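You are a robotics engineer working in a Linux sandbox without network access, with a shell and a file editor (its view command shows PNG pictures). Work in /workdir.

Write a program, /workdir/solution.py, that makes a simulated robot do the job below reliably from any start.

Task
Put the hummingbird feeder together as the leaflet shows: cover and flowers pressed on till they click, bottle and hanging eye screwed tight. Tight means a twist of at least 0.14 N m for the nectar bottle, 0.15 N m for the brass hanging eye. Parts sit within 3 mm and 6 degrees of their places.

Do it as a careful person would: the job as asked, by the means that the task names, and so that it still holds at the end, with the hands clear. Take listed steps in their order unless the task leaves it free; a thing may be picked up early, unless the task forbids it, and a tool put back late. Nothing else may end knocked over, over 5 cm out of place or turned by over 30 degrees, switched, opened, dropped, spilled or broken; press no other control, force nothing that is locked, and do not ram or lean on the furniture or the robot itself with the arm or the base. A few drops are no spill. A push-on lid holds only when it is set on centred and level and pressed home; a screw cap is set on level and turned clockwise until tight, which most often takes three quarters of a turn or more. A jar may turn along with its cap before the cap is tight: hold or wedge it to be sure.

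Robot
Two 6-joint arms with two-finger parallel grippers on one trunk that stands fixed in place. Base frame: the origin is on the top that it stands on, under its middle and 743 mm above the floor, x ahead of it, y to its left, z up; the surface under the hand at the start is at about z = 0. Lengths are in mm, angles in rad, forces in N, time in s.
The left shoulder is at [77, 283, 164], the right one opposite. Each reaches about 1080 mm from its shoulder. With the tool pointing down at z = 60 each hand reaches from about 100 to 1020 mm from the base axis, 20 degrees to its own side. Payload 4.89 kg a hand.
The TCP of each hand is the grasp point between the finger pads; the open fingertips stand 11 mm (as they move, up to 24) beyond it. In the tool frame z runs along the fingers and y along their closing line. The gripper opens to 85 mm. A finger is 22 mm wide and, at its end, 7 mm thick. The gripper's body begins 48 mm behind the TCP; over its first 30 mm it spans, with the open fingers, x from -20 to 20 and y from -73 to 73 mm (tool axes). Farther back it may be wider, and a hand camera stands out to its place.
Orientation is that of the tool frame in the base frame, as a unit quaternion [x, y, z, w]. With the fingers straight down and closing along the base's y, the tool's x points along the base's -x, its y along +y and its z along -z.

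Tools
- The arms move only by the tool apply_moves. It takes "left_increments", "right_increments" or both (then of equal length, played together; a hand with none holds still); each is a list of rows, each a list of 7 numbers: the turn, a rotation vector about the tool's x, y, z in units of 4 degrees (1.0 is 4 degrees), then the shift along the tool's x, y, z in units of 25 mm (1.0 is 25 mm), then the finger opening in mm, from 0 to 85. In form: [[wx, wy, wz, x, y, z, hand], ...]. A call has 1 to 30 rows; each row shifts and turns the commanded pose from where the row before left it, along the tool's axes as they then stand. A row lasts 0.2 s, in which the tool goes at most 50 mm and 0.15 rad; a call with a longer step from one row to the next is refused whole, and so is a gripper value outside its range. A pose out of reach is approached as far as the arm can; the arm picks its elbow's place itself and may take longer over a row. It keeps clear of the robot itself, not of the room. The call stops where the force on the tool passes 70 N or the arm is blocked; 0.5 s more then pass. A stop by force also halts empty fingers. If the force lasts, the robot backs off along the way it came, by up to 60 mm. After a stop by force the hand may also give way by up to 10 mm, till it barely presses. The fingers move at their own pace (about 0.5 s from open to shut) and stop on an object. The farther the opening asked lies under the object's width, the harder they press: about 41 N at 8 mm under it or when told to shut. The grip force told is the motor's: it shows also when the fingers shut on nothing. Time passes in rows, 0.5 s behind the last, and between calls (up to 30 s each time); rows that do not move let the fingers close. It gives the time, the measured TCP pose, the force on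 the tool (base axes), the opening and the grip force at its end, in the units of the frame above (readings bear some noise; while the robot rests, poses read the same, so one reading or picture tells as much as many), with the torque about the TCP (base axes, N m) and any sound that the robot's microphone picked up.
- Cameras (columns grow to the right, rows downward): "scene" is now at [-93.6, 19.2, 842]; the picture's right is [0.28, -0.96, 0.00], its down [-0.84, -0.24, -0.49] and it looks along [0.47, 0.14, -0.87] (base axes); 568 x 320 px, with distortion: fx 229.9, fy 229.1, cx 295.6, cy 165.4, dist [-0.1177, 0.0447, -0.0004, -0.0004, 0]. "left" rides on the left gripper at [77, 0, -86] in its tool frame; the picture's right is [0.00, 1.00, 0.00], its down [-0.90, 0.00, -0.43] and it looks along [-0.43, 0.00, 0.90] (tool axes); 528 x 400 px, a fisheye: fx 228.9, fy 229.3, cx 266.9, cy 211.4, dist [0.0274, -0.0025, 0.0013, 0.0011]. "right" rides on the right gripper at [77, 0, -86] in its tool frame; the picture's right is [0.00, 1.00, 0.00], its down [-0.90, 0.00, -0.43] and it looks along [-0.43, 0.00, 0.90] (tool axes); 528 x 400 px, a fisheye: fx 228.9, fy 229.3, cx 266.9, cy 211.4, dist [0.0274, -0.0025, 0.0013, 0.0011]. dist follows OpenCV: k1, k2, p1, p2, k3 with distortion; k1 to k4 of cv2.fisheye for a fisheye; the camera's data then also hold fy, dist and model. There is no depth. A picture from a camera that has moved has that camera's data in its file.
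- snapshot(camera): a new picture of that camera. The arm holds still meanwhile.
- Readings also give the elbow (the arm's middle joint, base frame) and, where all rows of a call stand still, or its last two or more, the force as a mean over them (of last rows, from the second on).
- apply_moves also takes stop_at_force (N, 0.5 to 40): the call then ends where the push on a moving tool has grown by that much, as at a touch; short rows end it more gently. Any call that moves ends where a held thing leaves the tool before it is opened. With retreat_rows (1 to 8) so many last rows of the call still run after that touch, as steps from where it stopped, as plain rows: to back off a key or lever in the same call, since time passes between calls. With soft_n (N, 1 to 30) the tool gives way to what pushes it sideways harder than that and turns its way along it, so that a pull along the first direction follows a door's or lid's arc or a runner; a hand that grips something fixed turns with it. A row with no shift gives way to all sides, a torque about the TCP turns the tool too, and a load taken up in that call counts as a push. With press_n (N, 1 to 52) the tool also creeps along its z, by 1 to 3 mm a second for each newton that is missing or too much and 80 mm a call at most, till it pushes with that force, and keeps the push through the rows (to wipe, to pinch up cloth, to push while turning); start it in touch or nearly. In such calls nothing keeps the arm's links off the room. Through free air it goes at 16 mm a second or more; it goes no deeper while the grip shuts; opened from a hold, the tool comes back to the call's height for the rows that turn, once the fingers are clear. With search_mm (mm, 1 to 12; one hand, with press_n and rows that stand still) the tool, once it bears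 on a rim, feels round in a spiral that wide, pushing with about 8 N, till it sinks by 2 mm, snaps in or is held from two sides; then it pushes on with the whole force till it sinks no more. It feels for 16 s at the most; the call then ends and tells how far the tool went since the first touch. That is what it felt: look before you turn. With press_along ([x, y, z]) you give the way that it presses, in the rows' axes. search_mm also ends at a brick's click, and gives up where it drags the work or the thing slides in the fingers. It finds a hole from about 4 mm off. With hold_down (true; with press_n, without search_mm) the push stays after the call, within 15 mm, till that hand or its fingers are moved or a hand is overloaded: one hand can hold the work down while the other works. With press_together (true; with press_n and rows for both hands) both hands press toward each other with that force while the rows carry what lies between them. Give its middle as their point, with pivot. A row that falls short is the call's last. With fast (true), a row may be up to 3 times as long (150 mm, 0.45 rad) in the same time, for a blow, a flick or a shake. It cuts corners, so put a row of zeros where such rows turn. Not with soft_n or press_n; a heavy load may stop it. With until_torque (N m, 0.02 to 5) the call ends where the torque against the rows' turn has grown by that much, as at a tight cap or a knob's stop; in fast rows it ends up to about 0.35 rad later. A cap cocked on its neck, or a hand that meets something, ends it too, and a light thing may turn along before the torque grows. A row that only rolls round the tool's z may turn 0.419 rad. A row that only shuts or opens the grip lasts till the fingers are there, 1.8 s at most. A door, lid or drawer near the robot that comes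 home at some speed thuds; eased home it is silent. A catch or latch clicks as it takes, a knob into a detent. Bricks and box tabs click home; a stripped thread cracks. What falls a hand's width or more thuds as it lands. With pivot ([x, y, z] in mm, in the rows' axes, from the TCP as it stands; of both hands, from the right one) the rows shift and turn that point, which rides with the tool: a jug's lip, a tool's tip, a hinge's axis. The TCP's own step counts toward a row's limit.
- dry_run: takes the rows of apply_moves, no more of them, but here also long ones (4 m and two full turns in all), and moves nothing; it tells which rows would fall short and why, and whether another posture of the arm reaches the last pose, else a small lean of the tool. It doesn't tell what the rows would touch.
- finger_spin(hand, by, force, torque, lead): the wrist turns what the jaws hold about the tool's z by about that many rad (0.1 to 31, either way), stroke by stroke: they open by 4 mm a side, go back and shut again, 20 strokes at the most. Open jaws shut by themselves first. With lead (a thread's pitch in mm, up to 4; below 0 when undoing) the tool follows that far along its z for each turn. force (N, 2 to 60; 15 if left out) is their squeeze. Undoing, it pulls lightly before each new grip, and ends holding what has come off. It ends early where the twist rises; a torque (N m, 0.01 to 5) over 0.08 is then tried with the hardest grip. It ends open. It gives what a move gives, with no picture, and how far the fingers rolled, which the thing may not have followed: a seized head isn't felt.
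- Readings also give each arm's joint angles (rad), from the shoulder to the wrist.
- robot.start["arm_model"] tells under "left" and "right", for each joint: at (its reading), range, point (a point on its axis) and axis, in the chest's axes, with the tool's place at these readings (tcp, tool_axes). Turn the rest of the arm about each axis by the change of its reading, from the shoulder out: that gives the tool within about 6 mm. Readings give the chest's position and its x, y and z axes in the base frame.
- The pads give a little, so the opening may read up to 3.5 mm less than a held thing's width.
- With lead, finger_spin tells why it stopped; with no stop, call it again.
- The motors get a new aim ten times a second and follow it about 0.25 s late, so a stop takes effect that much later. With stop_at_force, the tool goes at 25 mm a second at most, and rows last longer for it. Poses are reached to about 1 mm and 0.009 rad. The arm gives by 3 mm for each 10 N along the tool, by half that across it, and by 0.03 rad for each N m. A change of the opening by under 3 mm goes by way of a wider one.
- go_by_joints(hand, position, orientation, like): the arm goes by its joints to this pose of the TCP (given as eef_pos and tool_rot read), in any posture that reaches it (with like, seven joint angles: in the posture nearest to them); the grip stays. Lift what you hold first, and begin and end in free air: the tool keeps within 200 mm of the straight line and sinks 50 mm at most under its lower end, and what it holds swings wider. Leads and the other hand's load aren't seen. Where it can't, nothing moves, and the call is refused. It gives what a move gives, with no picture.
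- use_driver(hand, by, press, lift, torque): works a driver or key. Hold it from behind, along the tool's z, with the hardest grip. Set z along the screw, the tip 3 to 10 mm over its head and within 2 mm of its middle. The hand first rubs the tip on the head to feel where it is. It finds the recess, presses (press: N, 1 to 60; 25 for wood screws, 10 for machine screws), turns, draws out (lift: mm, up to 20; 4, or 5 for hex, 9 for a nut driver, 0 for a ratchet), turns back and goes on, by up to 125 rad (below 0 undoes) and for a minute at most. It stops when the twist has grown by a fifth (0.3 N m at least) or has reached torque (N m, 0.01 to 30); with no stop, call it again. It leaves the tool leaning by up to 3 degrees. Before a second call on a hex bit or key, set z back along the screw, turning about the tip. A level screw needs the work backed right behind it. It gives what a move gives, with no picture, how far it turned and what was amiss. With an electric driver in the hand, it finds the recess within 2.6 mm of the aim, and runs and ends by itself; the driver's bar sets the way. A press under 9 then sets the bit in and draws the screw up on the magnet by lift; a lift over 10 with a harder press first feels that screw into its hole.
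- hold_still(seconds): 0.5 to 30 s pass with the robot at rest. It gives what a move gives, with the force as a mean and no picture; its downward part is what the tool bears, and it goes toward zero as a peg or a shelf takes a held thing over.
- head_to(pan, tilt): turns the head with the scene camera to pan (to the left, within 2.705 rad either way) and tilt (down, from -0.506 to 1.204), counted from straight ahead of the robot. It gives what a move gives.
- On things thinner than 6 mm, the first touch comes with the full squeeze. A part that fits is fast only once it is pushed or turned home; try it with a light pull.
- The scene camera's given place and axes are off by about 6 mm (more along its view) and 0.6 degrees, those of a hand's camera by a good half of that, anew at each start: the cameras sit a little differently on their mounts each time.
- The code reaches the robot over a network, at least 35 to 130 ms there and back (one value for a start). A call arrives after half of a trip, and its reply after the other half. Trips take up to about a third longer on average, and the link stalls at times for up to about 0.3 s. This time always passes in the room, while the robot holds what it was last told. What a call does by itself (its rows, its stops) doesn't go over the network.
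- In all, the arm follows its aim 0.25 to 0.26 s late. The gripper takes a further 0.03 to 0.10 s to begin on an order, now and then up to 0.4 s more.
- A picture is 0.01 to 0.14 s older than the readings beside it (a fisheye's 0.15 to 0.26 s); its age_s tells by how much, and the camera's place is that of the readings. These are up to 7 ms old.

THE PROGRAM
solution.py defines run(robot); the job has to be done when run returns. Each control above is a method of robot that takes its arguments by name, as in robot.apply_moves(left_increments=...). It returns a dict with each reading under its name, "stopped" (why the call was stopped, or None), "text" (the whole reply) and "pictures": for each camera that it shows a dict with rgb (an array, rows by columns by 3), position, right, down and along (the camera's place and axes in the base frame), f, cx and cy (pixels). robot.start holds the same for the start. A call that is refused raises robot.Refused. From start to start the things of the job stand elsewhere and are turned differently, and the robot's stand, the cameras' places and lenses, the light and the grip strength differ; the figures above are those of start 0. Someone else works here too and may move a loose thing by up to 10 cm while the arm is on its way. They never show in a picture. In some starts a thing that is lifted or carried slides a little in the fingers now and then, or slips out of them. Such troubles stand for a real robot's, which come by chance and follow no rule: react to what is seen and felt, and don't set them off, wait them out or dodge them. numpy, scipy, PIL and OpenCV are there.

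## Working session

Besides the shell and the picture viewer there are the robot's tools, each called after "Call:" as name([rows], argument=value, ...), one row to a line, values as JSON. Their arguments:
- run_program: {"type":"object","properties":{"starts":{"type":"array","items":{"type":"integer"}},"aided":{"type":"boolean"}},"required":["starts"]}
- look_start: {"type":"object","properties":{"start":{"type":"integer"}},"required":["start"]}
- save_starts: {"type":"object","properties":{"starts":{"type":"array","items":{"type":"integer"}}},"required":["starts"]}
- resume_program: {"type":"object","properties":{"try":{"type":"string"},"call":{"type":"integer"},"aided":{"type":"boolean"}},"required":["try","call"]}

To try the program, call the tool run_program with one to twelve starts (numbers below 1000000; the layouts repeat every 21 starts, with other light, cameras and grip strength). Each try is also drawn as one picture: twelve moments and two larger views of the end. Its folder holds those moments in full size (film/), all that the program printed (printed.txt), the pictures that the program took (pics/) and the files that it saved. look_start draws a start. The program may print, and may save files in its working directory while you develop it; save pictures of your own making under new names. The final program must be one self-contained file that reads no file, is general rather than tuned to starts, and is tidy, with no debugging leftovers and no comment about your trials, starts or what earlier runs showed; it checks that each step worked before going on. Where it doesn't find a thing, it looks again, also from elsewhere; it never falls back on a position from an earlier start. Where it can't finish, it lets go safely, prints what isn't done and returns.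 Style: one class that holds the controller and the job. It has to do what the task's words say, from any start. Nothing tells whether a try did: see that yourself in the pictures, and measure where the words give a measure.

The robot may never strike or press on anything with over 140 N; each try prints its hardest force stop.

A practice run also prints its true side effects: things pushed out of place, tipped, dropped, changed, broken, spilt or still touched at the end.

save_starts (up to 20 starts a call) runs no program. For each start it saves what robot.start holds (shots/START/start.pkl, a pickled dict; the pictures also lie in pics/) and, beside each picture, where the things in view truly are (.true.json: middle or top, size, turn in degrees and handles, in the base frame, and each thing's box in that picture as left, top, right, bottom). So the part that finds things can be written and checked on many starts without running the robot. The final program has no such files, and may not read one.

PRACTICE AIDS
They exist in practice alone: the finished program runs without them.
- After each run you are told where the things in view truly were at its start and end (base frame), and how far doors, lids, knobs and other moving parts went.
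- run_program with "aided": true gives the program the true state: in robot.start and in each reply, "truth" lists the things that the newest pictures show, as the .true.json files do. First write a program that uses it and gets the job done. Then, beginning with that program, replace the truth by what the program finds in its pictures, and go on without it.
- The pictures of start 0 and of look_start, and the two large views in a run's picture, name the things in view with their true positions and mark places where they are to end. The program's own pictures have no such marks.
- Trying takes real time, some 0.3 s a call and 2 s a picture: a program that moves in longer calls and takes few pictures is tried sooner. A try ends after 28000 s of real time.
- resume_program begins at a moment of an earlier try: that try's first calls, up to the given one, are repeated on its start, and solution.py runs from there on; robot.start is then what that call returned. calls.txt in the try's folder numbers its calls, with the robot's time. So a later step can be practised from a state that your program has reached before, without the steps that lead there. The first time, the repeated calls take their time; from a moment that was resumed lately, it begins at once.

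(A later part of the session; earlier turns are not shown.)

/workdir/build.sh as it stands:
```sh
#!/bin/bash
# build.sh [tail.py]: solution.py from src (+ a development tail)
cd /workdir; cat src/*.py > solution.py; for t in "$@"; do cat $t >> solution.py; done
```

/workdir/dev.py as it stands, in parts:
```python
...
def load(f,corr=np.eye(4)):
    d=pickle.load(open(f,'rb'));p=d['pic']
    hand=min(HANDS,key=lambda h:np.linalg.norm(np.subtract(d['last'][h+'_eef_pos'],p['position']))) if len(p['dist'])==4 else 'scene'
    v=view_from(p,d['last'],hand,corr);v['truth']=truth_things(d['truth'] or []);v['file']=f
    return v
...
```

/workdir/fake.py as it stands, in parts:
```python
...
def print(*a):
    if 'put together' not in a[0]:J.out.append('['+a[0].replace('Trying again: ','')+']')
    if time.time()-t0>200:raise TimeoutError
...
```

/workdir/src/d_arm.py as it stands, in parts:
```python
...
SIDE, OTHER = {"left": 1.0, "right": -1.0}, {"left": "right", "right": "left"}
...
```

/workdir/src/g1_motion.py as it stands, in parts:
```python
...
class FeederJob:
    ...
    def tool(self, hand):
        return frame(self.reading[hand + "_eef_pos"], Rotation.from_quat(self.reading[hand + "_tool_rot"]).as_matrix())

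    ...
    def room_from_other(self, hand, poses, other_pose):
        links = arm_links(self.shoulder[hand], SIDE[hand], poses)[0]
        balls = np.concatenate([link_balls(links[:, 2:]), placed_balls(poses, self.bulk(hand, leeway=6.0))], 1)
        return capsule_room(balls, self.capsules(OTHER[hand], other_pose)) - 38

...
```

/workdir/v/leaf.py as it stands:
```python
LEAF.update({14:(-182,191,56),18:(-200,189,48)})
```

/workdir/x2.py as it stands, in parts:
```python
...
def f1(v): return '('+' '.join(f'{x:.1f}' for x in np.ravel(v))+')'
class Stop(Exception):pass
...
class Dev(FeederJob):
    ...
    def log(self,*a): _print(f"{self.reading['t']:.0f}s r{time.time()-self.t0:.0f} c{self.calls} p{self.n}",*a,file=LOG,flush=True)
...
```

```bash
cd /workdir && python3 - <<'E'
import glob,json,cv2,numpy as np
F=sorted(glob.glob('runs/048_start202/pics/*.png'));sel=[]
for f in F[-42:]:
    j=json.load(open(f[:-3]+'json'));p=np.array(j['position']);d=p[:2]-[330,133]
    print(f[-13:],p.round(),round(float(d@[.65,.76])))
E
```

```text
124_right.png [ 194. -210.  197.] -350
135_right.png [360. 134. 195.] 20
144_right.png [236.  57. 167.] -119
146_right.png [  89. -164.  135.] -382
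150_right.png [ 136. -199.  197.] -378
159_right.png [273. 150. 193.] -24
169_right.png [236.  58. 166.] -118
173_right.png [244. 257. 146.] 38
176_right.png [317. 294. 126.] 114
178_right.png [332. 335. 125.] 155
185_right.png [322. 338. 120.] 150
196_right.png [  71. -214.  278.] -432
200_right.png [ 128. -118.  326.] -322
208_right.png [339. 154. 366.] 22
216_right.png [399. 189. 293.] 87
226_right.png [397. 190. 280.] 87
236_right.png [397. 191. 278.] 88
249_right.png [281. -32. 315.] -157
/252_left.png [361.  32. 322.] -57
/255_left.png [ 85. 152. 322.] -145
/257_left.png [267. 259. 321.] 55
/259_left.png [483. 241. 326.] 182
/262_left.png [265. 499. 182.] 236
/265_left.png [311. 581. 209.] 328
/274_left.png [362. 135. 417.] 22
/284_left.png [177. 238. 343.] -19
289_right.png [207. 246. 146.] 5
292_right.png [238. 298. 194.] 65
301_right.png [322. 144. 376.] 4
316_right.png [230.  52. 344.] -126
/319_left.png [287. 363. 153.] 147
/322_left.png [350. 424. 205.] 234
/330_left.png [340. 133. 376.] 6
/347_left.png [250. 154. 350.] -36
/354_left.png [250. 154. 353.] -36
/362_left.png [251. 152. 353.] -37
/369_left.png [251. 152. 352.] -37
/376_left.png [252. 150. 353.] -38
/384_left.png [252. 150. 350.] -38
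/391_left.png [253. 146. 352.] -40
/399_left.png [345.  64. 348.] -43
/415_left.png [195.  96. 377.] -116
```

```bash
cd /workdir && python3 - <<'E'
import cv2,numpy as np
ims=[cv2.imread(f'runs/048_start202/pics/{n}.png') for n in ('169_right','259_left','399_left')]
cv2.imwrite('v/a.png',np.hstack(ims))
E
```

```text
(no output)
```

View /workdir/v/a.png

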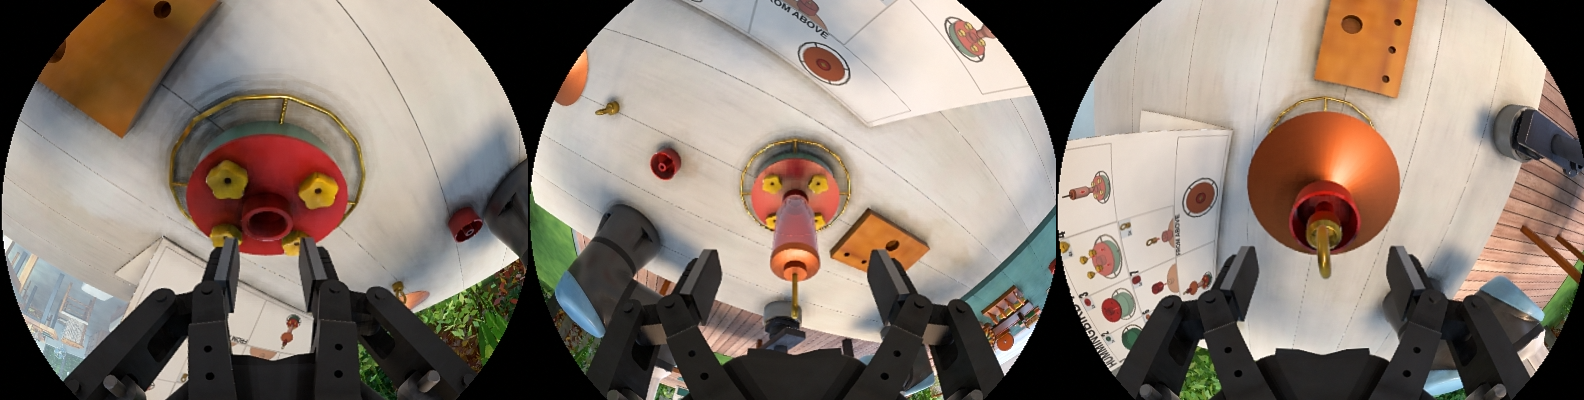

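Call:
run_program(starts=[212,213,214,215,216,217,218,219,220,5002,70004,900001])

```text
start 212: the program ran to its end; ended at 723 s after 387 calls; force stops 0; side effects: none; picture: runs/049_start212/film.png
truly, at the start (base frame, mm): nectar dish middle [359.0, 152.0, 15.0], turned -81.0 degrees; copper rain roof middle [367.0, 554.0, 18.0], turned -164.0 degrees; ant moat cup middle [190.0, 421.0, 14.0], turned -55.0 degrees; feeder cover middle [305.0, 340.0, 14.0], turned -90.0 degrees; feeding flower middle [200.0, 157.0, 10.0], turned -130.0 degrees; feeding flower middle [402.0, -126.0, 10.0], turned 47.0 degrees; feeding flower middle [195.0, -129.0, 10.0], turned 12.0 degrees; feeding flower middle [267.0, -180.0, 10.0], turned -69.0 degrees; nectar bottle middle [497.0, -6.0, 96.0], turned -38.0 degrees; brass hanging eye middle [444.0, 291.0, 23.0], turned 80.0 degrees; leaflet middle [629.0, 366.0, 133.0], turned -105.0 degrees; drying block middle [305.0, -65.0, 10.0], turned -90.0 degrees
truly, at the end (base frame, mm): nectar dish middle [360.0, 148.0, 15.0], turned -110.0 degrees; copper rain roof middle [360.0, 147.0, 174.0], turned 112.0 degrees; ant moat cup middle [360.0, 148.0, 205.0], turned -87.0 degrees; feeder cover middle [360.0, 148.0, 37.0], turned -110.0 degrees; feeding flower middle [376.0, 191.0, 36.0], turned -165.0 degrees; feeding flower middle [317.0, 164.0, 36.0], turned 22.0 degrees; feeding flower middle [403.0, 132.0, 36.0], turned -8.0 degrees; feeding flower middle [344.0, 105.0, 36.0], turned -103.0 degrees; nectar bottle middle [360.0, 148.0, 130.0], turned 105.0 degrees; brass hanging eye middle [360.0, 148.0, 242.0], turned -152.0 degrees
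The nectar bottle holds against 0.21 N m.
The hanging eye holds against 0.22 N m.
The feeder is put together.

start 213: the program ran to its end; ended at 694 s after 357 calls; force stops 0; side effects: none; picture: runs/049_start213/film.png
truly, at the start (base frame, mm): nectar dish middle [330.0, 32.0, 15.0], turned 3.0 degrees; copper rain roof middle [299.0, 528.0, 18.0], turned -56.0 degrees; ant moat cup middle [247.0, 348.0, 14.0], turned -88.0 degrees; feeder cover middle [136.0, 231.0, 14.0], turned -84.0 degrees; feeding flower middle [372.0, 163.0, 10.0], turned 178.0 degrees; feeding flower middle [176.0, 45.0, 10.0], turned 141.0 degrees; feeding flower middle [152.0, 106.0, 10.0], turned -40.0 degrees; feeding flower middle [148.0, -35.0, 10.0], turned -62.0 degrees; nectar bottle middle [221.0, -193.0, 96.0], turned 52.0 degrees; brass hanging eye middle [389.0, 242.0, 23.0], turned -149.0 degrees; leaflet middle [611.0, 308.0, 133.0], turned -97.0 degrees; drying block middle [308.0, -186.0, 10.0], turned -113.0 degrees
truly, at the end (base frame, mm): nectar dish middle [336.0, 29.0, 15.0], turned -6.0 degrees; copper rain roof middle [335.0, 29.0, 174.0], turned -171.0 degrees; ant moat cup middle [335.0, 28.0, 205.0], turned -111.0 degrees; feeder cover middle [336.0, 29.0, 37.0], turned -96.0 degrees; feeding flower middle [340.0, 75.0, 36.0], turned 172.0 degrees; feeding flower middle [381.0, 24.0, 36.0], turned 105.0 degrees; feeding flower middle [331.0, -17.0, 36.0], turned -91.0 degrees; feeding flower middle [290.0, 34.0, 36.0], turned -143.0 degrees; nectar bottle middle [336.0, 29.0, 130.0], turned -133.0 degrees; brass hanging eye middle [336.0, 29.0, 242.0], turned -24.0 degrees
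The nectar bottle holds against 0.22 N m.
The hanging eye holds against 0.22 N m.
The feeder is put together.

start 214: the program ran to its end; ended at 885 s after 438 calls; force stops 0; side effects: none; picture: runs/049_start214/film.png
truly, at the start (base frame, mm): nectar dish middle [238.0, 35.0, 15.0], turned -87.0 degrees; ant moat cup middle [318.0, 315.0, 14.0], turned -141.0 degrees; feeder cover middle [159.0, 260.0, 14.0], turned -102.0 degrees; feeding flower middle [124.0, -293.0, 10.0], turned -153.0 degrees; feeding flower middle [98.0, -183.0, 10.0], turned -146.0 degrees; feeding flower middle [95.0, -50.0, 10.0], turned -170.0 degrees; feeding flower middle [78.0, -208.0, 10.0], turned -102.0 degrees; nectar bottle middle [410.0, -139.0, 96.0], turned -172.0 degrees; brass hanging eye middle [310.0, 205.0, 23.0], turned -93.0 degrees; leaflet middle [504.0, 352.0, 133.0], turned -86.0 degrees; drying block middle [205.0, -165.0, 10.0], turned -90.0 degrees
truly, at the end (base frame, mm): nectar dish middle [235.0, 37.0, 15.0], turned -98.0 degrees; copper rain roof middle [235.0, 38.0, 174.0], turned 115.0 degrees; ant moat cup middle [235.0, 39.0, 205.0], turned -154.0 degrees; feeder cover middle [235.0, 38.0, 37.0], turned -97.0 degrees; feeding flower middle [189.0, 44.0, 36.0], turned -144.0 degrees; feeding flower middle [241.0, 83.0, 36.0], turned -9.0 degrees; feeding flower middle [229.0, -8.0, 36.0], turned -162.0 degrees; feeding flower middle [281.0, 32.0, 36.0], turned -64.0 degrees; nectar bottle middle [235.0, 38.0, 130.0], turned 0.0 degrees; brass hanging eye middle [235.0, 38.0, 242.0], turned -6.0 degrees
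The nectar bottle holds against 0.21 N m.
Trying again: the rain roof has turned in the fingers
The hanging eye holds against 0.23 N m.
The feeder is put together.

start 215: the program ran to its end; ended at 723 s after 331 calls; force stops 0; side effects: none; picture: runs/049_start215/film.png
truly, at the start (base frame, mm): nectar dish middle [267.0, 157.0, 15.0], turned -70.0 degrees; copper rain roof middle [367.0, 587.0, 18.0], turned -83.0 degrees; ant moat cup middle [200.0, 427.0, 14.0], turned -177.0 degrees; feeder cover middle [363.0, 381.0, 14.0], turned 28.0 degrees; feeding flower middle [411.0, -116.0, 10.0], turned 7.0 degrees; feeding flower middle [187.0, -75.0, 10.0], turned -118.0 degrees; feeding flower middle [338.0, -182.0, 10.0], turned -173.0 degrees; feeding flower middle [226.0, -149.0, 10.0], turned -147.0 degrees; nectar bottle middle [330.0, -65.0, 102.0], turned -90.0 degrees; brass hanging eye middle [149.0, 345.0, 23.0], turned -86.0 degrees; drying block middle [305.0, -65.0, 10.0], turned -90.0 degrees
truly, at the end (base frame, mm): nectar dish middle [266.0, 160.0, 15.0], turned -79.0 degrees; copper rain roof middle [265.0, 161.0, 174.0], turned -158.0 degrees; ant moat cup middle [265.0, 161.0, 205.0], turned 162.0 degrees; feeder cover middle [266.0, 161.0, 37.0], turned 12.0 degrees; feeding flower middle [256.0, 206.0, 36.0], turned 34.0 degrees; feeding flower middle [311.0, 170.0, 36.0], turned -121.0 degrees; feeding flower middle [275.0, 116.0, 36.0], turned -177.0 degrees; feeding flower middle [221.0, 151.0, 36.0], turned -120.0 degrees; nectar bottle middle [266.0, 161.0, 130.0], turned 79.0 degrees; brass hanging eye middle [149.0, 345.0, 23.0], turned -86.0 degrees
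Trying again: no way to the hanging eye
Trying again: no way to the hanging eye
Trying again: no way to the hanging eye
The nectar bottle holds against 0.21 N m.
Trying again: no way to the hanging eye
Trying again: no way to the hanging eye
Trying again: no room to grip the hanging eye
Trying again: no way to the hanging eye
Trying again: no way to the hanging eye
Trying again: no way to the hanging eye
Trying again: no way to the hanging eye
Trying again: no way to the hanging eye
Not done: still to go on: hanging eye

start 216: the program ran to its end; ended at 711 s after 376 calls; force stops 0; side effects: none; picture: runs/049_start216/film.png
truly, at the start (base frame, mm): nectar dish middle [364.0, 110.0, 15.0], turned -78.0 degrees; copper rain roof middle [206.0, 526.0, 18.0], turned 104.0 degrees; ant moat cup middle [274.0, 286.0, 14.0], turned -104.0 degrees; feeder cover middle [437.0, 369.0, 14.0], turned -166.0 degrees; feeding flower middle [209.0, 241.0, 10.0], turned -107.0 degrees; feeding flower middle [202.0, -103.0, 10.0], turned 71.0 degrees; feeding flower middle [419.0, -78.0, 10.0], turned 133.0 degrees; feeding flower middle [399.0, -138.0, 10.0], turned 84.0 degrees; nectar bottle middle [156.0, 108.0, 96.0], turned -128.0 degrees; brass hanging eye middle [191.0, 183.0, 23.0], turned -167.0 degrees; leaflet middle [669.0, 291.0, 133.0], turned -81.0 degrees; drying block middle [305.0, -115.0, 10.0], turned -90.0 degrees
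truly, at the end (base frame, mm): nectar dish middle [357.0, 111.0, 15.0], turned -111.0 degrees; copper rain roof middle [357.0, 112.0, 174.0], turned -96.0 degrees; ant moat cup middle [357.0, 112.0, 205.0], turned -148.0 degrees; feeder cover middle [357.0, 111.0, 37.0], turned 160.0 degrees; feeding flower middle [314.0, 127.0, 36.0], turned -134.0 degrees; feeding flower middle [341.0, 68.0, 36.0], turned 64.0 degrees; feeding flower middle [400.0, 96.0, 36.0], turned 112.0 degrees; feeding flower middle [373.0, 155.0, 36.0], turned 95.0 degrees; nectar bottle middle [357.0, 111.0, 130.0], turned -29.0 degrees; brass hanging eye middle [358.0, 111.0, 242.0], turned -21.0 degrees
The nectar bottle holds against 0.22 N m.
The hanging eye holds against 0.20 N m.
The feeder is put together.

start 217: the program ran to its end; ended at 815 s after 421 calls; force stops 0; side effects: none; picture: runs/049_start217/film.png
truly, at the start (base frame, mm): nectar dish middle [306.0, 135.0, 15.0], turned -90.0 degrees; copper rain roof middle [287.0, 653.0, 18.0], turned -161.0 degrees; ant moat cup middle [109.0, 294.0, 14.0], turned 174.0 degrees; feeder cover middle [327.0, 356.0, 14.0], turned -4.0 degrees; feeding flower middle [287.0, -183.0, 10.0], turned 178.0 degrees; feeding flower middle [389.0, -67.0, 12.0], turned 56.0 degrees; feeding flower middle [380.0, -156.0, 9.0], turned 31.0 degrees; feeding flower middle [425.0, 9.0, 10.0], turned -106.0 degrees; nectar bottle middle [186.0, -37.0, 96.0], turned -21.0 degrees; brass hanging eye middle [351.0, 499.0, 23.0], turned 60.0 degrees; drying block middle [305.0, -65.0, 10.0], turned -90.0 degrees
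truly, at the end (base frame, mm): nectar dish middle [300.0, 135.0, 15.0], turned -114.0 degrees; copper rain roof middle [300.0, 135.0, 174.0], turned 69.0 degrees; ant moat cup middle [300.0, 135.0, 205.0], turned 176.0 degrees; feeder cover middle [301.0, 135.0, 37.0], turned -24.0 degrees; feeding flower middle [259.0, 154.0, 36.0], turned 139.0 degrees; feeding flower middle [282.0, 93.0, 36.0], turned 92.0 degrees; feeding flower middle [343.0, 116.0, 36.0], turned -116.0 degrees; nectar bottle middle [301.0, 135.0, 130.0], turned 118.0 degrees; brass hanging eye middle [301.0, 135.0, 242.0], turned 66.0 degrees
The nectar bottle holds against 0.24 N m.
The hanging eye holds against 0.23 N m.
The feeder is put together.

start 218: the program ran to its end; ended at 720 s after 366 calls; force stops 0; side effects: none; picture: runs/049_start218/film.png
truly, at the start (base frame, mm): nectar dish middle [318.0, 42.0, 15.0], turned -85.0 degrees; copper rain roof middle [284.0, 527.0, 18.0], turned 143.0 degrees; ant moat cup middle [104.0, 223.0, 14.0], turned -161.0 degrees; feeder cover middle [387.0, 241.0, 14.0], turned -158.0 degrees; feeding flower middle [162.0, -204.0, 10.0], turned -109.0 degrees; feeding flower middle [164.0, -50.0, 10.0], turned -133.0 degrees; feeding flower middle [175.0, -127.0, 10.0], turned 43.0 degrees; feeding flower middle [388.0, -133.0, 10.0], turned -156.0 degrees; nectar bottle middle [420.0, -218.0, 96.0], turned 71.0 degrees; brass hanging eye middle [211.0, 280.0, 23.0], turned -90.0 degrees; leaflet middle [634.0, 317.0, 133.0], turned -86.0 degrees; drying block middle [305.0, -165.0, 10.0], turned -90.0 degrees
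truly, at the end (base frame, mm): nectar dish middle [322.0, 35.0, 15.0], turned -110.0 degrees; copper rain roof middle [323.0, 35.0, 174.0], turned 26.0 degrees; ant moat cup middle [323.0, 35.0, 205.0], turned 166.0 degrees; feeder cover middle [322.0, 35.0, 37.0], turned 159.0 degrees; feeding flower middle [306.0, -8.0, 36.0], turned -100.0 degrees; feeding flower middle [339.0, 78.0, 36.0], turned 162.0 degrees; feeding flower middle [279.0, 51.0, 36.0], turned 53.0 degrees; feeding flower middle [366.0, 19.0, 36.0], turned -148.0 degrees; nectar bottle middle [322.0, 35.0, 130.0], turned -126.0 degrees; brass hanging eye middle [323.0, 35.0, 242.0], turned -16.0 degrees
Trying again: the feeder cover slipped out of the fingers
The nectar bottle holds against 0.21 N m.
The hanging eye holds against 0.21 N m.
The feeder is put together.

start 219: the program ran to its end; ended at 775 s after 414 calls; force stops 0; side effects: none; picture: runs/049_start219/film.png
truly, at the start (base frame, mm): nectar dish middle [325.0, 149.0, 15.0], turned -90.0 degrees; copper rain roof middle [282.0, 643.0, 18.0], turned -118.0 degrees; ant moat cup middle [183.0, 326.0, 14.0], turned -9.0 degrees; feeder cover middle [378.0, 377.0, 14.0], turned 21.0 degrees; feeding flower middle [456.0, 205.0, 10.0], turned 180.0 degrees; feeding flower middle [402.0, -63.0, 10.0], turned 172.0 degrees; feeding flower middle [343.0, -187.0, 9.0], turned 136.0 degrees; feeding flower middle [197.0, 101.0, 10.0], turned 136.0 degrees; nectar bottle middle [122.0, -124.0, 96.0], turned -145.0 degrees; brass hanging eye middle [181.0, 211.0, 23.0], turned 10.0 degrees; leaflet middle [625.0, 382.0, 133.0], turned -93.0 degrees; drying block middle [305.0, -65.0, 10.0], turned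 -90.0 degrees
truly, at the end (base frame, mm): nectar dish middle [325.0, 150.0, 15.0], turned -112.0 degrees; copper rain roof middle [326.0, 150.0, 174.0], turned 117.0 degrees; ant moat cup middle [326.0, 150.0, 205.0], turned -49.0 degrees; feeder cover middle [325.0, 150.0, 37.0], turned -21.0 degrees; feeding flower middle [309.0, 108.0, 36.0], turned 159.0 degrees; feeding flower middle [342.0, 193.0, 36.0], turned -179.0 degrees; feeding flower middle [283.0, 167.0, 36.0], turned 167.0 degrees; feeding flower middle [368.0, 134.0, 36.0], turned 100.0 degrees; nectar bottle middle [325.0, 150.0, 130.0], turned -17.0 degrees; brass hanging eye middle [325.0, 151.0, 242.0], turned 159.0 degrees
Trying again: the fingers did not shut on the feeder cover
The nectar bottle holds against 0.22 N m.
The hanging eye holds against 0.22 N m.
The feeder is put together.

start 220: the program ran to its end; ended at 690 s after 379 calls; force stops 0; side effects: none; picture: runs/049_start220/film.png
truly, at the start (base frame, mm): nectar dish middle [334.0, 184.0, 15.0], turned -88.0 degrees; copper rain roof middle [342.0, 637.0, 18.0], turned -108.0 degrees; ant moat cup middle [93.0, 264.0, 14.0], turned 38.0 degrees; feeder cover middle [244.0, 430.0, 14.0], turned -172.0 degrees; feeding flower middle [195.0, 95.0, 10.0], turned 39.0 degrees; feeding flower middle [203.0, 28.0, 10.0], turned -101.0 degrees; feeding flower middle [452.0, 48.0, 10.0], turned -74.0 degrees; feeding flower middle [200.0, -57.0, 10.0], turned -150.0 degrees; nectar bottle middle [363.0, -217.0, 96.0], turned 151.0 degrees; brass hanging eye middle [387.0, 339.0, 23.0], turned -180.0 degrees; drying block middle [333.0, -104.0, 10.0], turned -101.0 degrees
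truly, at the end (base frame, mm): nectar dish middle [338.0, 188.0, 15.0], turned -113.0 degrees; copper rain roof middle [338.0, 189.0, 174.0], turned 149.0 degrees; ant moat cup middle [338.0, 188.0, 205.0], turned -5.0 degrees; feeder cover middle [338.0, 188.0, 37.0], turned 157.0 degrees; feeding flower middle [380.0, 170.0, 36.0], turned 1.0 degrees; feeding flower middle [356.0, 231.0, 36.0], turned -124.0 degrees; feeding flower middle [320.0, 146.0, 36.0], turned -84.0 degrees; feeding flower middle [296.0, 207.0, 36.0], turned -173.0 degrees; nectar bottle middle [338.0, 188.0, 130.0], turned -52.0 degrees; brass hanging eye middle [338.0, 188.0, 242.0], turned -23.0 degrees
The nectar bottle holds against 0.21 N m.
The hanging eye holds against 0.22 N m.
The feeder is put together.

start 5002: the program ran to its end; ended at 918 s after 467 calls; force stops 0; side effects: none; picture: runs/049_start5002/film.png
truly, at the start (base frame, mm): nectar dish middle [238.0, 35.0, 15.0], turned -87.0 degrees; copper rain roof middle [211.0, 450.0, 18.0], turned 171.0 degrees; ant moat cup middle [318.0, 315.0, 14.0], turned -141.0 degrees; feeder cover middle [159.0, 260.0, 14.0], turned -102.0 degrees; feeding flower middle [98.0, -183.0, 10.0], turned -146.0 degrees; feeding flower middle [95.0, -50.0, 10.0], turned -170.0 degrees; feeding flower middle [78.0, -208.0, 10.0], turned -102.0 degrees; nectar bottle middle [410.0, -139.0, 96.0], turned -172.0 degrees; brass hanging eye middle [310.0, 205.0, 23.0], turned -93.0 degrees; leaflet middle [504.0, 352.0, 133.0], turned -86.0 degrees
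truly, at the end (base frame, mm): nectar dish middle [239.0, 34.0, 15.0], turned -107.0 degrees; copper rain roof middle [239.0, 33.0, 174.0], turned 79.0 degrees; ant moat cup middle [239.0, 33.0, 205.0], turned -176.0 degrees; feeder cover middle [239.0, 34.0, 37.0], turned -106.0 degrees; feeding flower middle [226.0, -10.0, 36.0], turned -152.0 degrees; feeding flower middle [195.0, 47.0, 36.0], turned -7.0 degrees; feeding flower middle [283.0, 21.0, 36.0], turned -152.0 degrees; feeding flower middle [252.0, 78.0, 36.0], turned -74.0 degrees; nectar bottle middle [239.0, 34.0, 130.0], turned -11.0 degrees; brass hanging eye middle [239.0, 34.0, 242.0], turned -31.0 degrees
Trying again: the feeding flower is not home yet
The nectar bottle holds against 0.21 N m.
Trying again: the rain roof has turned in the fingers
The hanging eye holds against 0.21 N m.
The feeder is put together.

start 70004: the program ran to its end; ended at 700 s after 368 calls; force stops 0; side effects: none; picture: runs/049_start70004/film.png
truly, at the start (base frame, mm): nectar dish middle [281.0, 91.0, 15.0], turned -90.0 degrees; copper rain roof middle [380.0, 576.0, 18.0], turned 56.0 degrees; ant moat cup middle [171.0, 373.0, 14.0], turned 123.0 degrees; feeder cover middle [345.0, 317.0, 14.0], turned -101.0 degrees; feeding flower middle [448.0, 66.0, 10.0], turned 65.0 degrees; feeding flower middle [222.0, -172.0, 10.0], turned 166.0 degrees; feeding flower middle [352.0, -91.0, 10.0], turned 14.0 degrees; feeding flower middle [172.0, -50.0, 10.0], turned -90.0 degrees; nectar bottle middle [500.0, -128.0, 96.0], turned -80.0 degrees; brass hanging eye middle [103.0, 226.0, 23.0], turned 138.0 degrees; leaflet middle [630.0, 403.0, 133.0], turned -97.0 degrees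; drying block middle [417.0, -127.0, 10.0], turned -110.0 degrees
truly, at the end (base frame, mm): nectar dish middle [279.0, 87.0, 15.0], turned -101.0 degrees; copper rain roof middle [278.0, 87.0, 174.0], turned -34.0 degrees; ant moat cup middle [279.0, 86.0, 205.0], turned 108.0 degrees; feeder cover middle [279.0, 87.0, 37.0], turned -102.0 degrees; feeding flower middle [288.0, 132.0, 36.0], turned 69.0 degrees; feeding flower middle [234.0, 96.0, 36.0], turned 173.0 degrees; feeding flower middle [324.0, 78.0, 36.0], turned 48.0 degrees; feeding flower middle [270.0, 42.0, 36.0], turned -132.0 degrees; nectar bottle middle [279.0, 87.0, 130.0], turned 91.0 degrees; brass hanging eye middle [279.0, 87.0, 242.0], turned 173.0 degrees
The nectar bottle holds against 0.22 N m.
The hanging eye holds against 0.20 N m.
The feeder is put together.

start 900001: the program ran to its end; ended at 905 s after 463 calls; force stops 0; side effects: none; picture: runs/049_start900001/film.png
truly, at the start (base frame, mm): nectar dish middle [238.0, 35.0, 15.0], turned -87.0 degrees; copper rain roof middle [211.0, 450.0, 18.0], turned 171.0 degrees; ant moat cup middle [318.0, 315.0, 14.0], turned -141.0 degrees; feeder cover middle [159.0, 260.0, 14.0], turned -102.0 degrees; feeding flower middle [98.0, -183.0, 10.0], turned -146.0 degrees; feeding flower middle [95.0, -50.0, 10.0], turned -170.0 degrees; feeding flower middle [78.0, -208.0, 10.0], turned -102.0 degrees; nectar bottle middle [410.0, -139.0, 96.0], turned -172.0 degrees; brass hanging eye middle [310.0, 205.0, 23.0], turned -93.0 degrees; leaflet middle [504.0, 352.0, 133.0], turned -86.0 degrees; drying block middle [205.0, -165.0, 10.0], turned -90.0 degrees
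truly, at the end (base frame, mm): nectar dish middle [233.0, 37.0, 15.0], turned -92.0 degrees; copper rain roof middle [234.0, 37.0, 174.0], turned 59.0 degrees; ant moat cup middle [234.0, 37.0, 205.0], turned -158.0 degrees; feeder cover middle [233.0, 37.0, 37.0], turned -92.0 degrees; feeding flower middle [187.0, 39.0, 36.0], turned -138.0 degrees; feeding flower middle [235.0, 83.0, 36.0], turned -4.0 degrees; feeding flower middle [279.0, 36.0, 36.0], turned -172.0 degrees; feeding flower middle [232.0, -9.0, 36.0], turned -73.0 degrees; nectar bottle middle [233.0, 37.0, 130.0], turned 5.0 degrees; brass hanging eye middle [234.0, 37.0, 242.0], turned -33.0 degrees
The nectar bottle holds against 0.20 N m.
Trying again: the rain roof has turned in the fingers
The hanging eye holds against 0.21 N m.
The feeder is put together.
```

```bash
cd /workdir; grep -c dry_run runs/049_start215/calls.txt; awk '{printf "%s:%s:%s ", $1,$2,substr($4,1,4)}' runs/049_start215/calls.txt | tail -c 2700; echo; sed -n 80,120p fake.py
```

```text
12
152:311.3:appl 153:313.1:appl 154:313.2:snap 155:315.8:appl 156:315.9:snap 157:316.5:dry_ 158:319.5:appl 159:321.5:appl 160:323.6:appl 161:325.8:appl 162:325.9:snap 163:328.2:appl 164:330.4:appl 165:331.4:appl 166:335.0:appl 167:337.0:appl 168:339.2:appl 169:341.8:appl 170:341.9:snap 171:343.4:appl 172:345.4:appl 173:345.5:snap 174:346.2:dry_ 175:349.1:appl 176:349.2:snap 177:358.1:appl 178:364.7:appl 179:365.7:appl 180:371.3:appl 181:376.9:appl 182:377.0:snap 183:377.8:dry_ 184:386.1:appl 185:391.9:appl 186:398.5:appl 187:403.3:appl 188:403.4:snap 189:412.1:appl 190:418.7:appl 191:419.7:appl 192:425.4:appl 193:431.0:appl 194:431.1:snap 195:431.8:dry_ 196:435.7:appl 197:435.8:snap 198:437.0:appl 199:439.0:appl 200:439.2:snap 201:439.6:dry_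 202:442.6:appl 203:444.6:appl 204:445.6:appl 205:447.4:appl 206:451.7:appl 207:458.0:appl 208:458.1:snap 209:460.4:appl 210:461.9:appl 211:462.9:appl 212:463.9:appl 213:468.1:appl 214:470.1:appl 215:471.1:appl 216:472.0:appl 217:472.1:snap 218:473.4:appl 219:475.4:appl 220:482.0:appl 221:484.8:appl 222:486.0:appl 223:488.5:appl 224:489.5:appl 225:493.3:appl 226:493.4:snap 227:494.6:appl 228:496.9:appl 229:503.5:appl 230:506.3:appl 231:507.6:appl 232:510.0:appl 233:511.0:appl 234:514.8:appl 235:514.9:snap 236:516.1:appl 237:517.9:appl 238:520.8:appl 239:521.9:appl 240:522.9:appl 241:523.9:appl 242:524.9:appl 243:526.9:appl 244:529.1:appl 245:532.0:appl 246:532.1:snap 247:536.2:appl 248:542.8:appl 249:545.4:appl 250:545.5:snap 251:549.6:appl 252:549.8:snap 253:554.5:appl 254:554.6:snap 255:558.4:appl 256:558.5:snap 257:565.7:appl 258:572.3:appl 259:573.3:appl 260:573.4:snap 261:574.7:appl 262:576.8:appl 263:576.9:snap 264:577.1:dry_ 265:580.1:appl 266:581.9:appl 267:583.7:appl 268:586.0:appl 269:592.2:appl 270:592.3:snap 271:595.0:appl 272:597.3:appl 273:598.3:appl 274:602.3:appl 275:606.9:appl 276:610.2:appl 277:612.2:appl 278:614.5:appl 279:616.5:appl 280:616.6:snap 281:620.4:appl 282:627.0:appl 283:633.6:appl 284:635.4:appl 285:635.5:snap 286:636.7:appl 287:639.5:appl 288:639.7:snap 289:640.1:dry_ 290:643.1:appl 291:644.9:appl 292:647.3:appl 293:649.5:appl 294:653.0:appl 295:653.1:snap 296:655.1:appl 297:656.6:appl 298:660.8:appl 299:663.7:appl 300:667.2:appl 301:669.4:appl 302:671.6:appl 303:673.7:appl 304:673.8:snap 305:680.3:appl 306:680.4:snap 307:681.9:appl 308:684.4:appl 309:684.5:snap 310:685.5:appl 311:687.8:appl 312:687.9:snap 313:690.8:appl 314:690.9:snap 315:691.9:appl 316:694.2:appl 317:694.3:snap 318:695.3:appl 319:697.6:appl 320:697.8:snap 321:698.8:appl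 322:701.1:appl 323:701.2:snap 324:702.2:appl 325:704.6:appl 326:704.7:snap 327:705.8:appl 328:707.4:appl 329:714.3:appl 330:721.0:appl 331:722.6:appl 
            self.lied=1;t=self.loose(kind)[0]
            for _ in range(300):
                q=resting(kind,t.pose[:3,3]+heading(self.rng.uniform(0,7))*self.rng.uniform(0,40+_/2),SHAPES[kind]['tipped'][0],self.rng.uniform(0,7))
                P=apply(q,np.vstack([c for _,c in solids(kind)]))
                if min(distance_to(o.kind,apply(inverse(o.pose),P)).min() for o in self.others(t))>2 and np.hypot(*P[:,:2].T).min()>55:t.pose=q;self.out.append(f'~lie({q[0,3]:.0f},{q[1,3]:.0f})');break
        if self.intrude and self.rng.random()<.35:
            t=self.loose(kind)[0] if self.rng.random()<.8 or len(self.feeder)>1 else self.feeder[0]
            for _ in range(50):
                q=shifted(t.pose,heading(self.rng.uniform(0,7))*self.rng.uniform(40,100));r=np.max(np.array(SHAPES[t.kind].get('bulk',SHAPES[t.kind]['profile']))[:,0])
                if min(distance_to(o.kind,apply(inverse(o.pose),q[:3,3]+12*UP)) for o in self.others(t))>r+8 and np.hypot(*q[:2,3])>r+55 and min(np.hypot(*(q[:3,3]-self.shoulder[h])[:2]) for h in HANDS)>r+85:
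                    t.pose=q;self.out.append(f'~{t.kind[:2]}({q[0,3]:.0f},{q[1,3]:.0f})');break
        super().mount(kind)
_print=print
def print(*a):
    if 'put together' not in a[0]:J.out.append('['+a[0].replace('Trying again: ','')+']')
    if time.time()-t0>200:raise TimeoutError
if __name__=='__main__':
  for s in map(int,sys.argv[1:]):
    J=Fake(s);t0=time.time()
    try:J.run()
    except TimeoutError:J.out.append('TIMEOUT')
    except Exception:J.out.append(traceback.format_exc()[-600:])
    _print(s,f't{J.t:.0f} cpu{time.time()-t0:.0f}',' '.join(J.out),flush=True)
```

View /workdir/runs/049_start215/film.png

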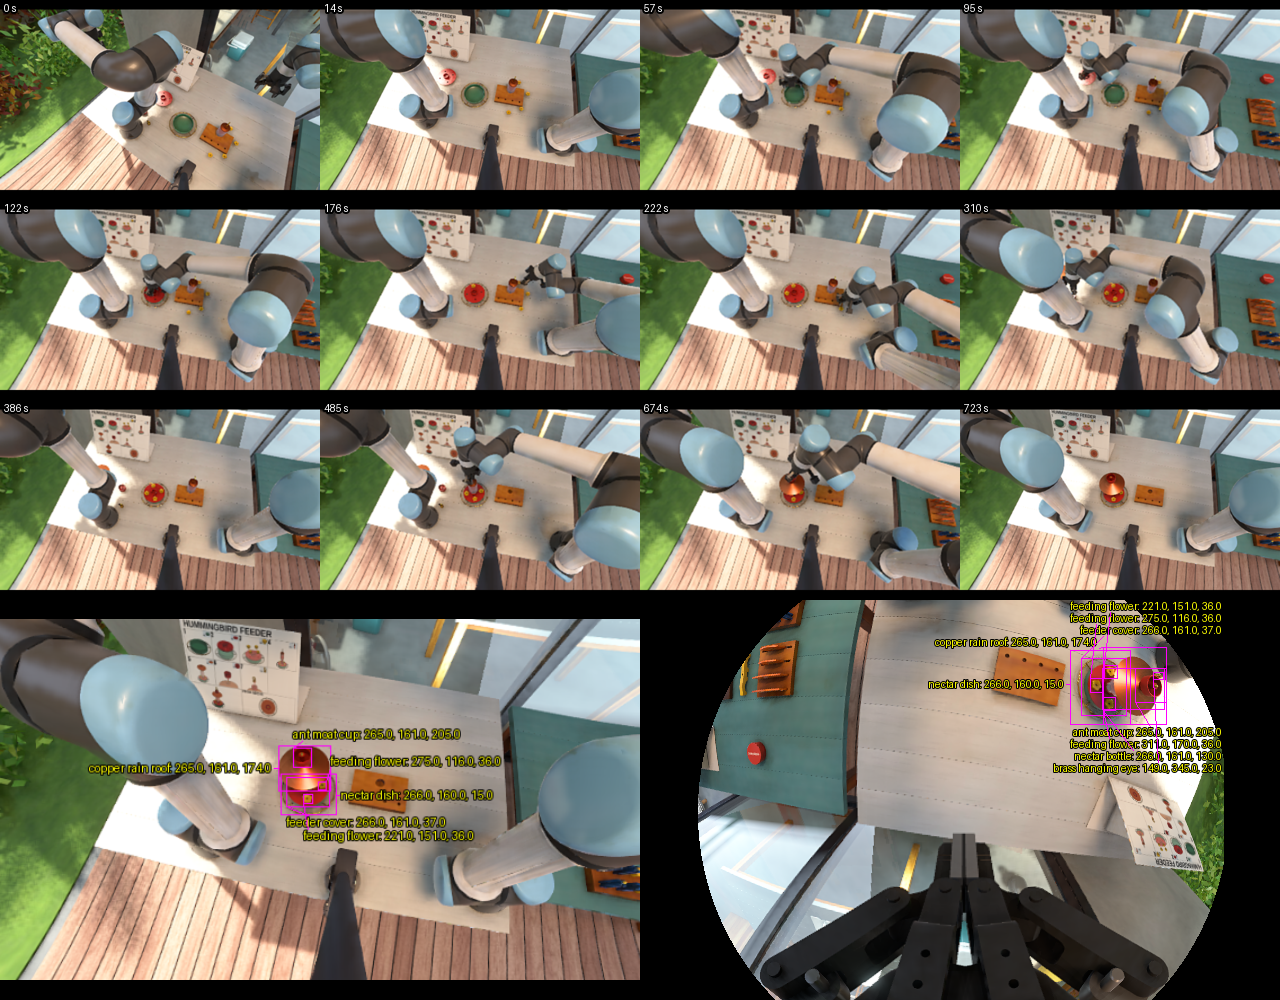

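```bash
cd /workdir && cat > x14.py <<'E'

class Dev2(Dev):
    def in_reach(self,hand,poses):
        r=super().in_reach(hand,poses);o=OTHER[hand];g=poses[-1]
        b=self.tool(o)[:3,3]-self.shoulder[o]
        if not r or self.room_from_other(hand,poses,self.tool(o)).min()<10:
            self.log('NOTE reach',r,hand,f1(g[:3,3]),'z',f1(g[:3,2]*10),'x',f1(g[:3,0]*10),f'bear{np.arctan2(b[1],b[0]):.2f}',f1(self.room_from_other(hand,poses,self.tool(o))))
        return r
    def mount(self,kind):
        if kind=='cup':raise Stop()
        super().mount(kind)
def run(robot):
    try:Dev2(robot).run()
    except Stop:_print('capped')
    except Exception:_print(traceback.format_exc()[-1500:])
E
./build.sh x2.py x14.py; rm -f log.txt; grep -h "DRY" runs/0*/log.txt | sed 's/.*DRY//' | cut -c1-200 | head -30
```

```text
 0 0.0 right hand would fall short: row 1, 2, 3, 4, 5, 6, 7, 8, 9, 10, 11, 12, 13, 14, 15, 16, 17, 18, 19, 20, 21, 22, 23, 24, 25, 26, 27, 28, 29, 30 (row 1: the arm would meet the other arm; short by
 0.3 0.0 right hand would fall short: row 2, 3, 4, 5, 6, 7, 8, 9, 10, 11, 12, 13, 14, 15, 16, 17, 18, 19, 20, 21, 22, 23, 24, 25, 26, 27, 28, 29, 30 (row 2: the arm would meet the other arm; short by 
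 0.6 0.0 right hand would fall short: row 7, 8, 9, 10, 11, 12, 13, 14, 15, 16, 17, 18, 19, 20, 21, 22, 23, 24, 25, 26, 27, 28, 29, 30 (row 7: the arm would meet the other arm; short by 5.0 mm and 0.0 
 0.6 1.6 right hand would fall short: row 2, 3, 4, 5, 6, 7, 8, 9, 10, 11, 12, 13, 14, 15, 16, 17, 18, 19, 20, 21, 22, 23, 24, 25, 26, 27, 28, 29, 30 (row 2: the arm would meet the other arm; short by 
 0.6 3.1 right hand would fall short: row 2, 3, 4, 5, 6, 7, 8, 9, 10, 11, 12, 13, 14, 15, 16, 17, 18, 19, 20, 21, 22, 23, 24, 25, 26, 27, 28, 29, 30 (row 2: the arm would meet the other arm; short by 
 0.9 3.1 right hand would fall short: row 8, 9, 10, 11, 12, 13, 14, 15, 16, 17, 18, 19, 20, 21, 22, 23, 24, 25, 26, 27, 28, 29, 30 (row 8: the arm would meet the other arm; short by 3.0 mm and 0.0 rad
 left hand would fall short: row 1 (row 1: the arm would meet the other arm; short by 15.0 mm and 0.017 rad; another posture of the arm reaches the last pose)
 left hand would fall short: row 1 (row 1: the arm would meet the other arm; short by 11.0 mm and 0.017 rad; another posture of the arm reaches the last pose)
```

Call:
run_program(starts=[215,214], aided=true)

```text
start 215: the program ran to its end; ended at 742 s after 338 calls; force stops 0; side effects: none; picture: runs/050_start215/film.png
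truly, at the start (base frame, mm): nectar dish middle [267.0, 157.0, 15.0], turned -70.0 degrees; copper rain roof middle [367.0, 587.0, 18.0], turned -83.0 degrees; ant moat cup middle [200.0, 427.0, 14.0], turned -177.0 degrees; feeder cover middle [363.0, 381.0, 14.0], turned 28.0 degrees; feeding flower middle [411.0, -116.0, 10.0], turned 7.0 degrees; feeding flower middle [187.0, -75.0, 10.0], turned -118.0 degrees; feeding flower middle [338.0, -182.0, 10.0], turned -173.0 degrees; feeding flower middle [226.0, -149.0, 10.0], turned -147.0 degrees; nectar bottle middle [330.0, -65.0, 102.0], turned -90.0 degrees; brass hanging eye middle [149.0, 345.0, 23.0], turned -86.0 degrees; drying block middle [305.0, -65.0, 10.0], turned -90.0 degrees
truly, at the end (base frame, mm): nectar dish middle [267.0, 158.0, 15.0], turned -74.0 degrees; copper rain roof middle [267.0, 159.0, 174.0], turned -156.0 degrees; ant moat cup middle [268.0, 378.0, 14.0], turned -178.0 degrees; feeder cover middle [266.0, 159.0, 37.0], turned 16.0 degrees; feeding flower middle [254.0, 203.0, 36.0], turned 21.0 degrees; feeding flower middle [222.0, 146.0, 36.0], turned -9.0 degrees; feeding flower middle [279.0, 114.0, 36.0], turned -175.0 degrees; feeding flower middle [311.0, 171.0, 36.0], turned -115.0 degrees; nectar bottle middle [266.0, 159.0, 130.0], turned 76.0 degrees; brass hanging eye middle [149.0, 345.0, 23.0], turned -86.0 degrees; drying block middle [305.0, -65.0, 10.0], turned -90.0 degrees
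Trying again: the fingers did not shut on the feeding flower
Trying again: the feeding flower is not home yet
Trying again: no way to the hanging eye
Trying again: no way to the hanging eye
Trying again: the hanging eye does not show clearly
The nectar bottle holds against 0.20 N m.
capped

start 214: the program ran to its end; ended at 512 s after 246 calls; force stops 0; side effects: none; picture: runs/050_start214/film.png
truly, at the start (base frame, mm): nectar dish middle [238.0, 35.0, 15.0], turned -87.0 degrees; ant moat cup middle [318.0, 315.0, 14.0], turned -141.0 degrees; feeder cover middle [159.0, 260.0, 14.0], turned -102.0 degrees; feeding flower middle [124.0, -293.0, 10.0], turned -153.0 degrees; feeding flower middle [98.0, -183.0, 10.0], turned -146.0 degrees; feeding flower middle [95.0, -50.0, 10.0], turned -170.0 degrees; feeding flower middle [78.0, -208.0, 10.0], turned -102.0 degrees; nectar bottle middle [410.0, -139.0, 96.0], turned -172.0 degrees; brass hanging eye middle [310.0, 205.0, 23.0], turned -93.0 degrees; leaflet middle [504.0, 352.0, 133.0], turned -86.0 degrees; drying block middle [205.0, -165.0, 10.0], turned -90.0 degrees
truly, at the end (base frame, mm): nectar dish middle [238.0, 35.0, 15.0], turned -87.0 degrees; copper rain roof middle [211.0, 450.0, 18.0], turned 171.0 degrees; ant moat cup middle [318.0, 315.0, 14.0], turned -141.0 degrees; feeder cover middle [238.0, 36.0, 37.0], turned -87.0 degrees; feeding flower middle [284.0, 38.0, 36.0], turned -134.0 degrees; feeding flower middle [236.0, 82.0, 36.0], turned -22.0 degrees; feeding flower middle [46.0, -73.0, 9.0], turned -178.0 degrees; feeding flower middle [240.0, -10.0, 36.0], turned -70.0 degrees; nectar bottle middle [410.0, -139.0, 96.0], turned -172.0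 degrees; brass hanging eye middle [310.0, 205.0, 23.0], turned -93.0 degrees; drying block middle [205.0, -165.0, 10.0], turned -90.0 degrees
Trying again: the fingers did not shut on the feeding flower
Trying again: no room to grip the feeding flower
Trying again: no way to the feeding flower
Trying again: no way to the feeding flower
Trying again: no way to the feeding flower
Trying again: no way to the feeding flower
Trying again: no way to the feeding flower
Trying again: no way to the feeding flower
capped
```

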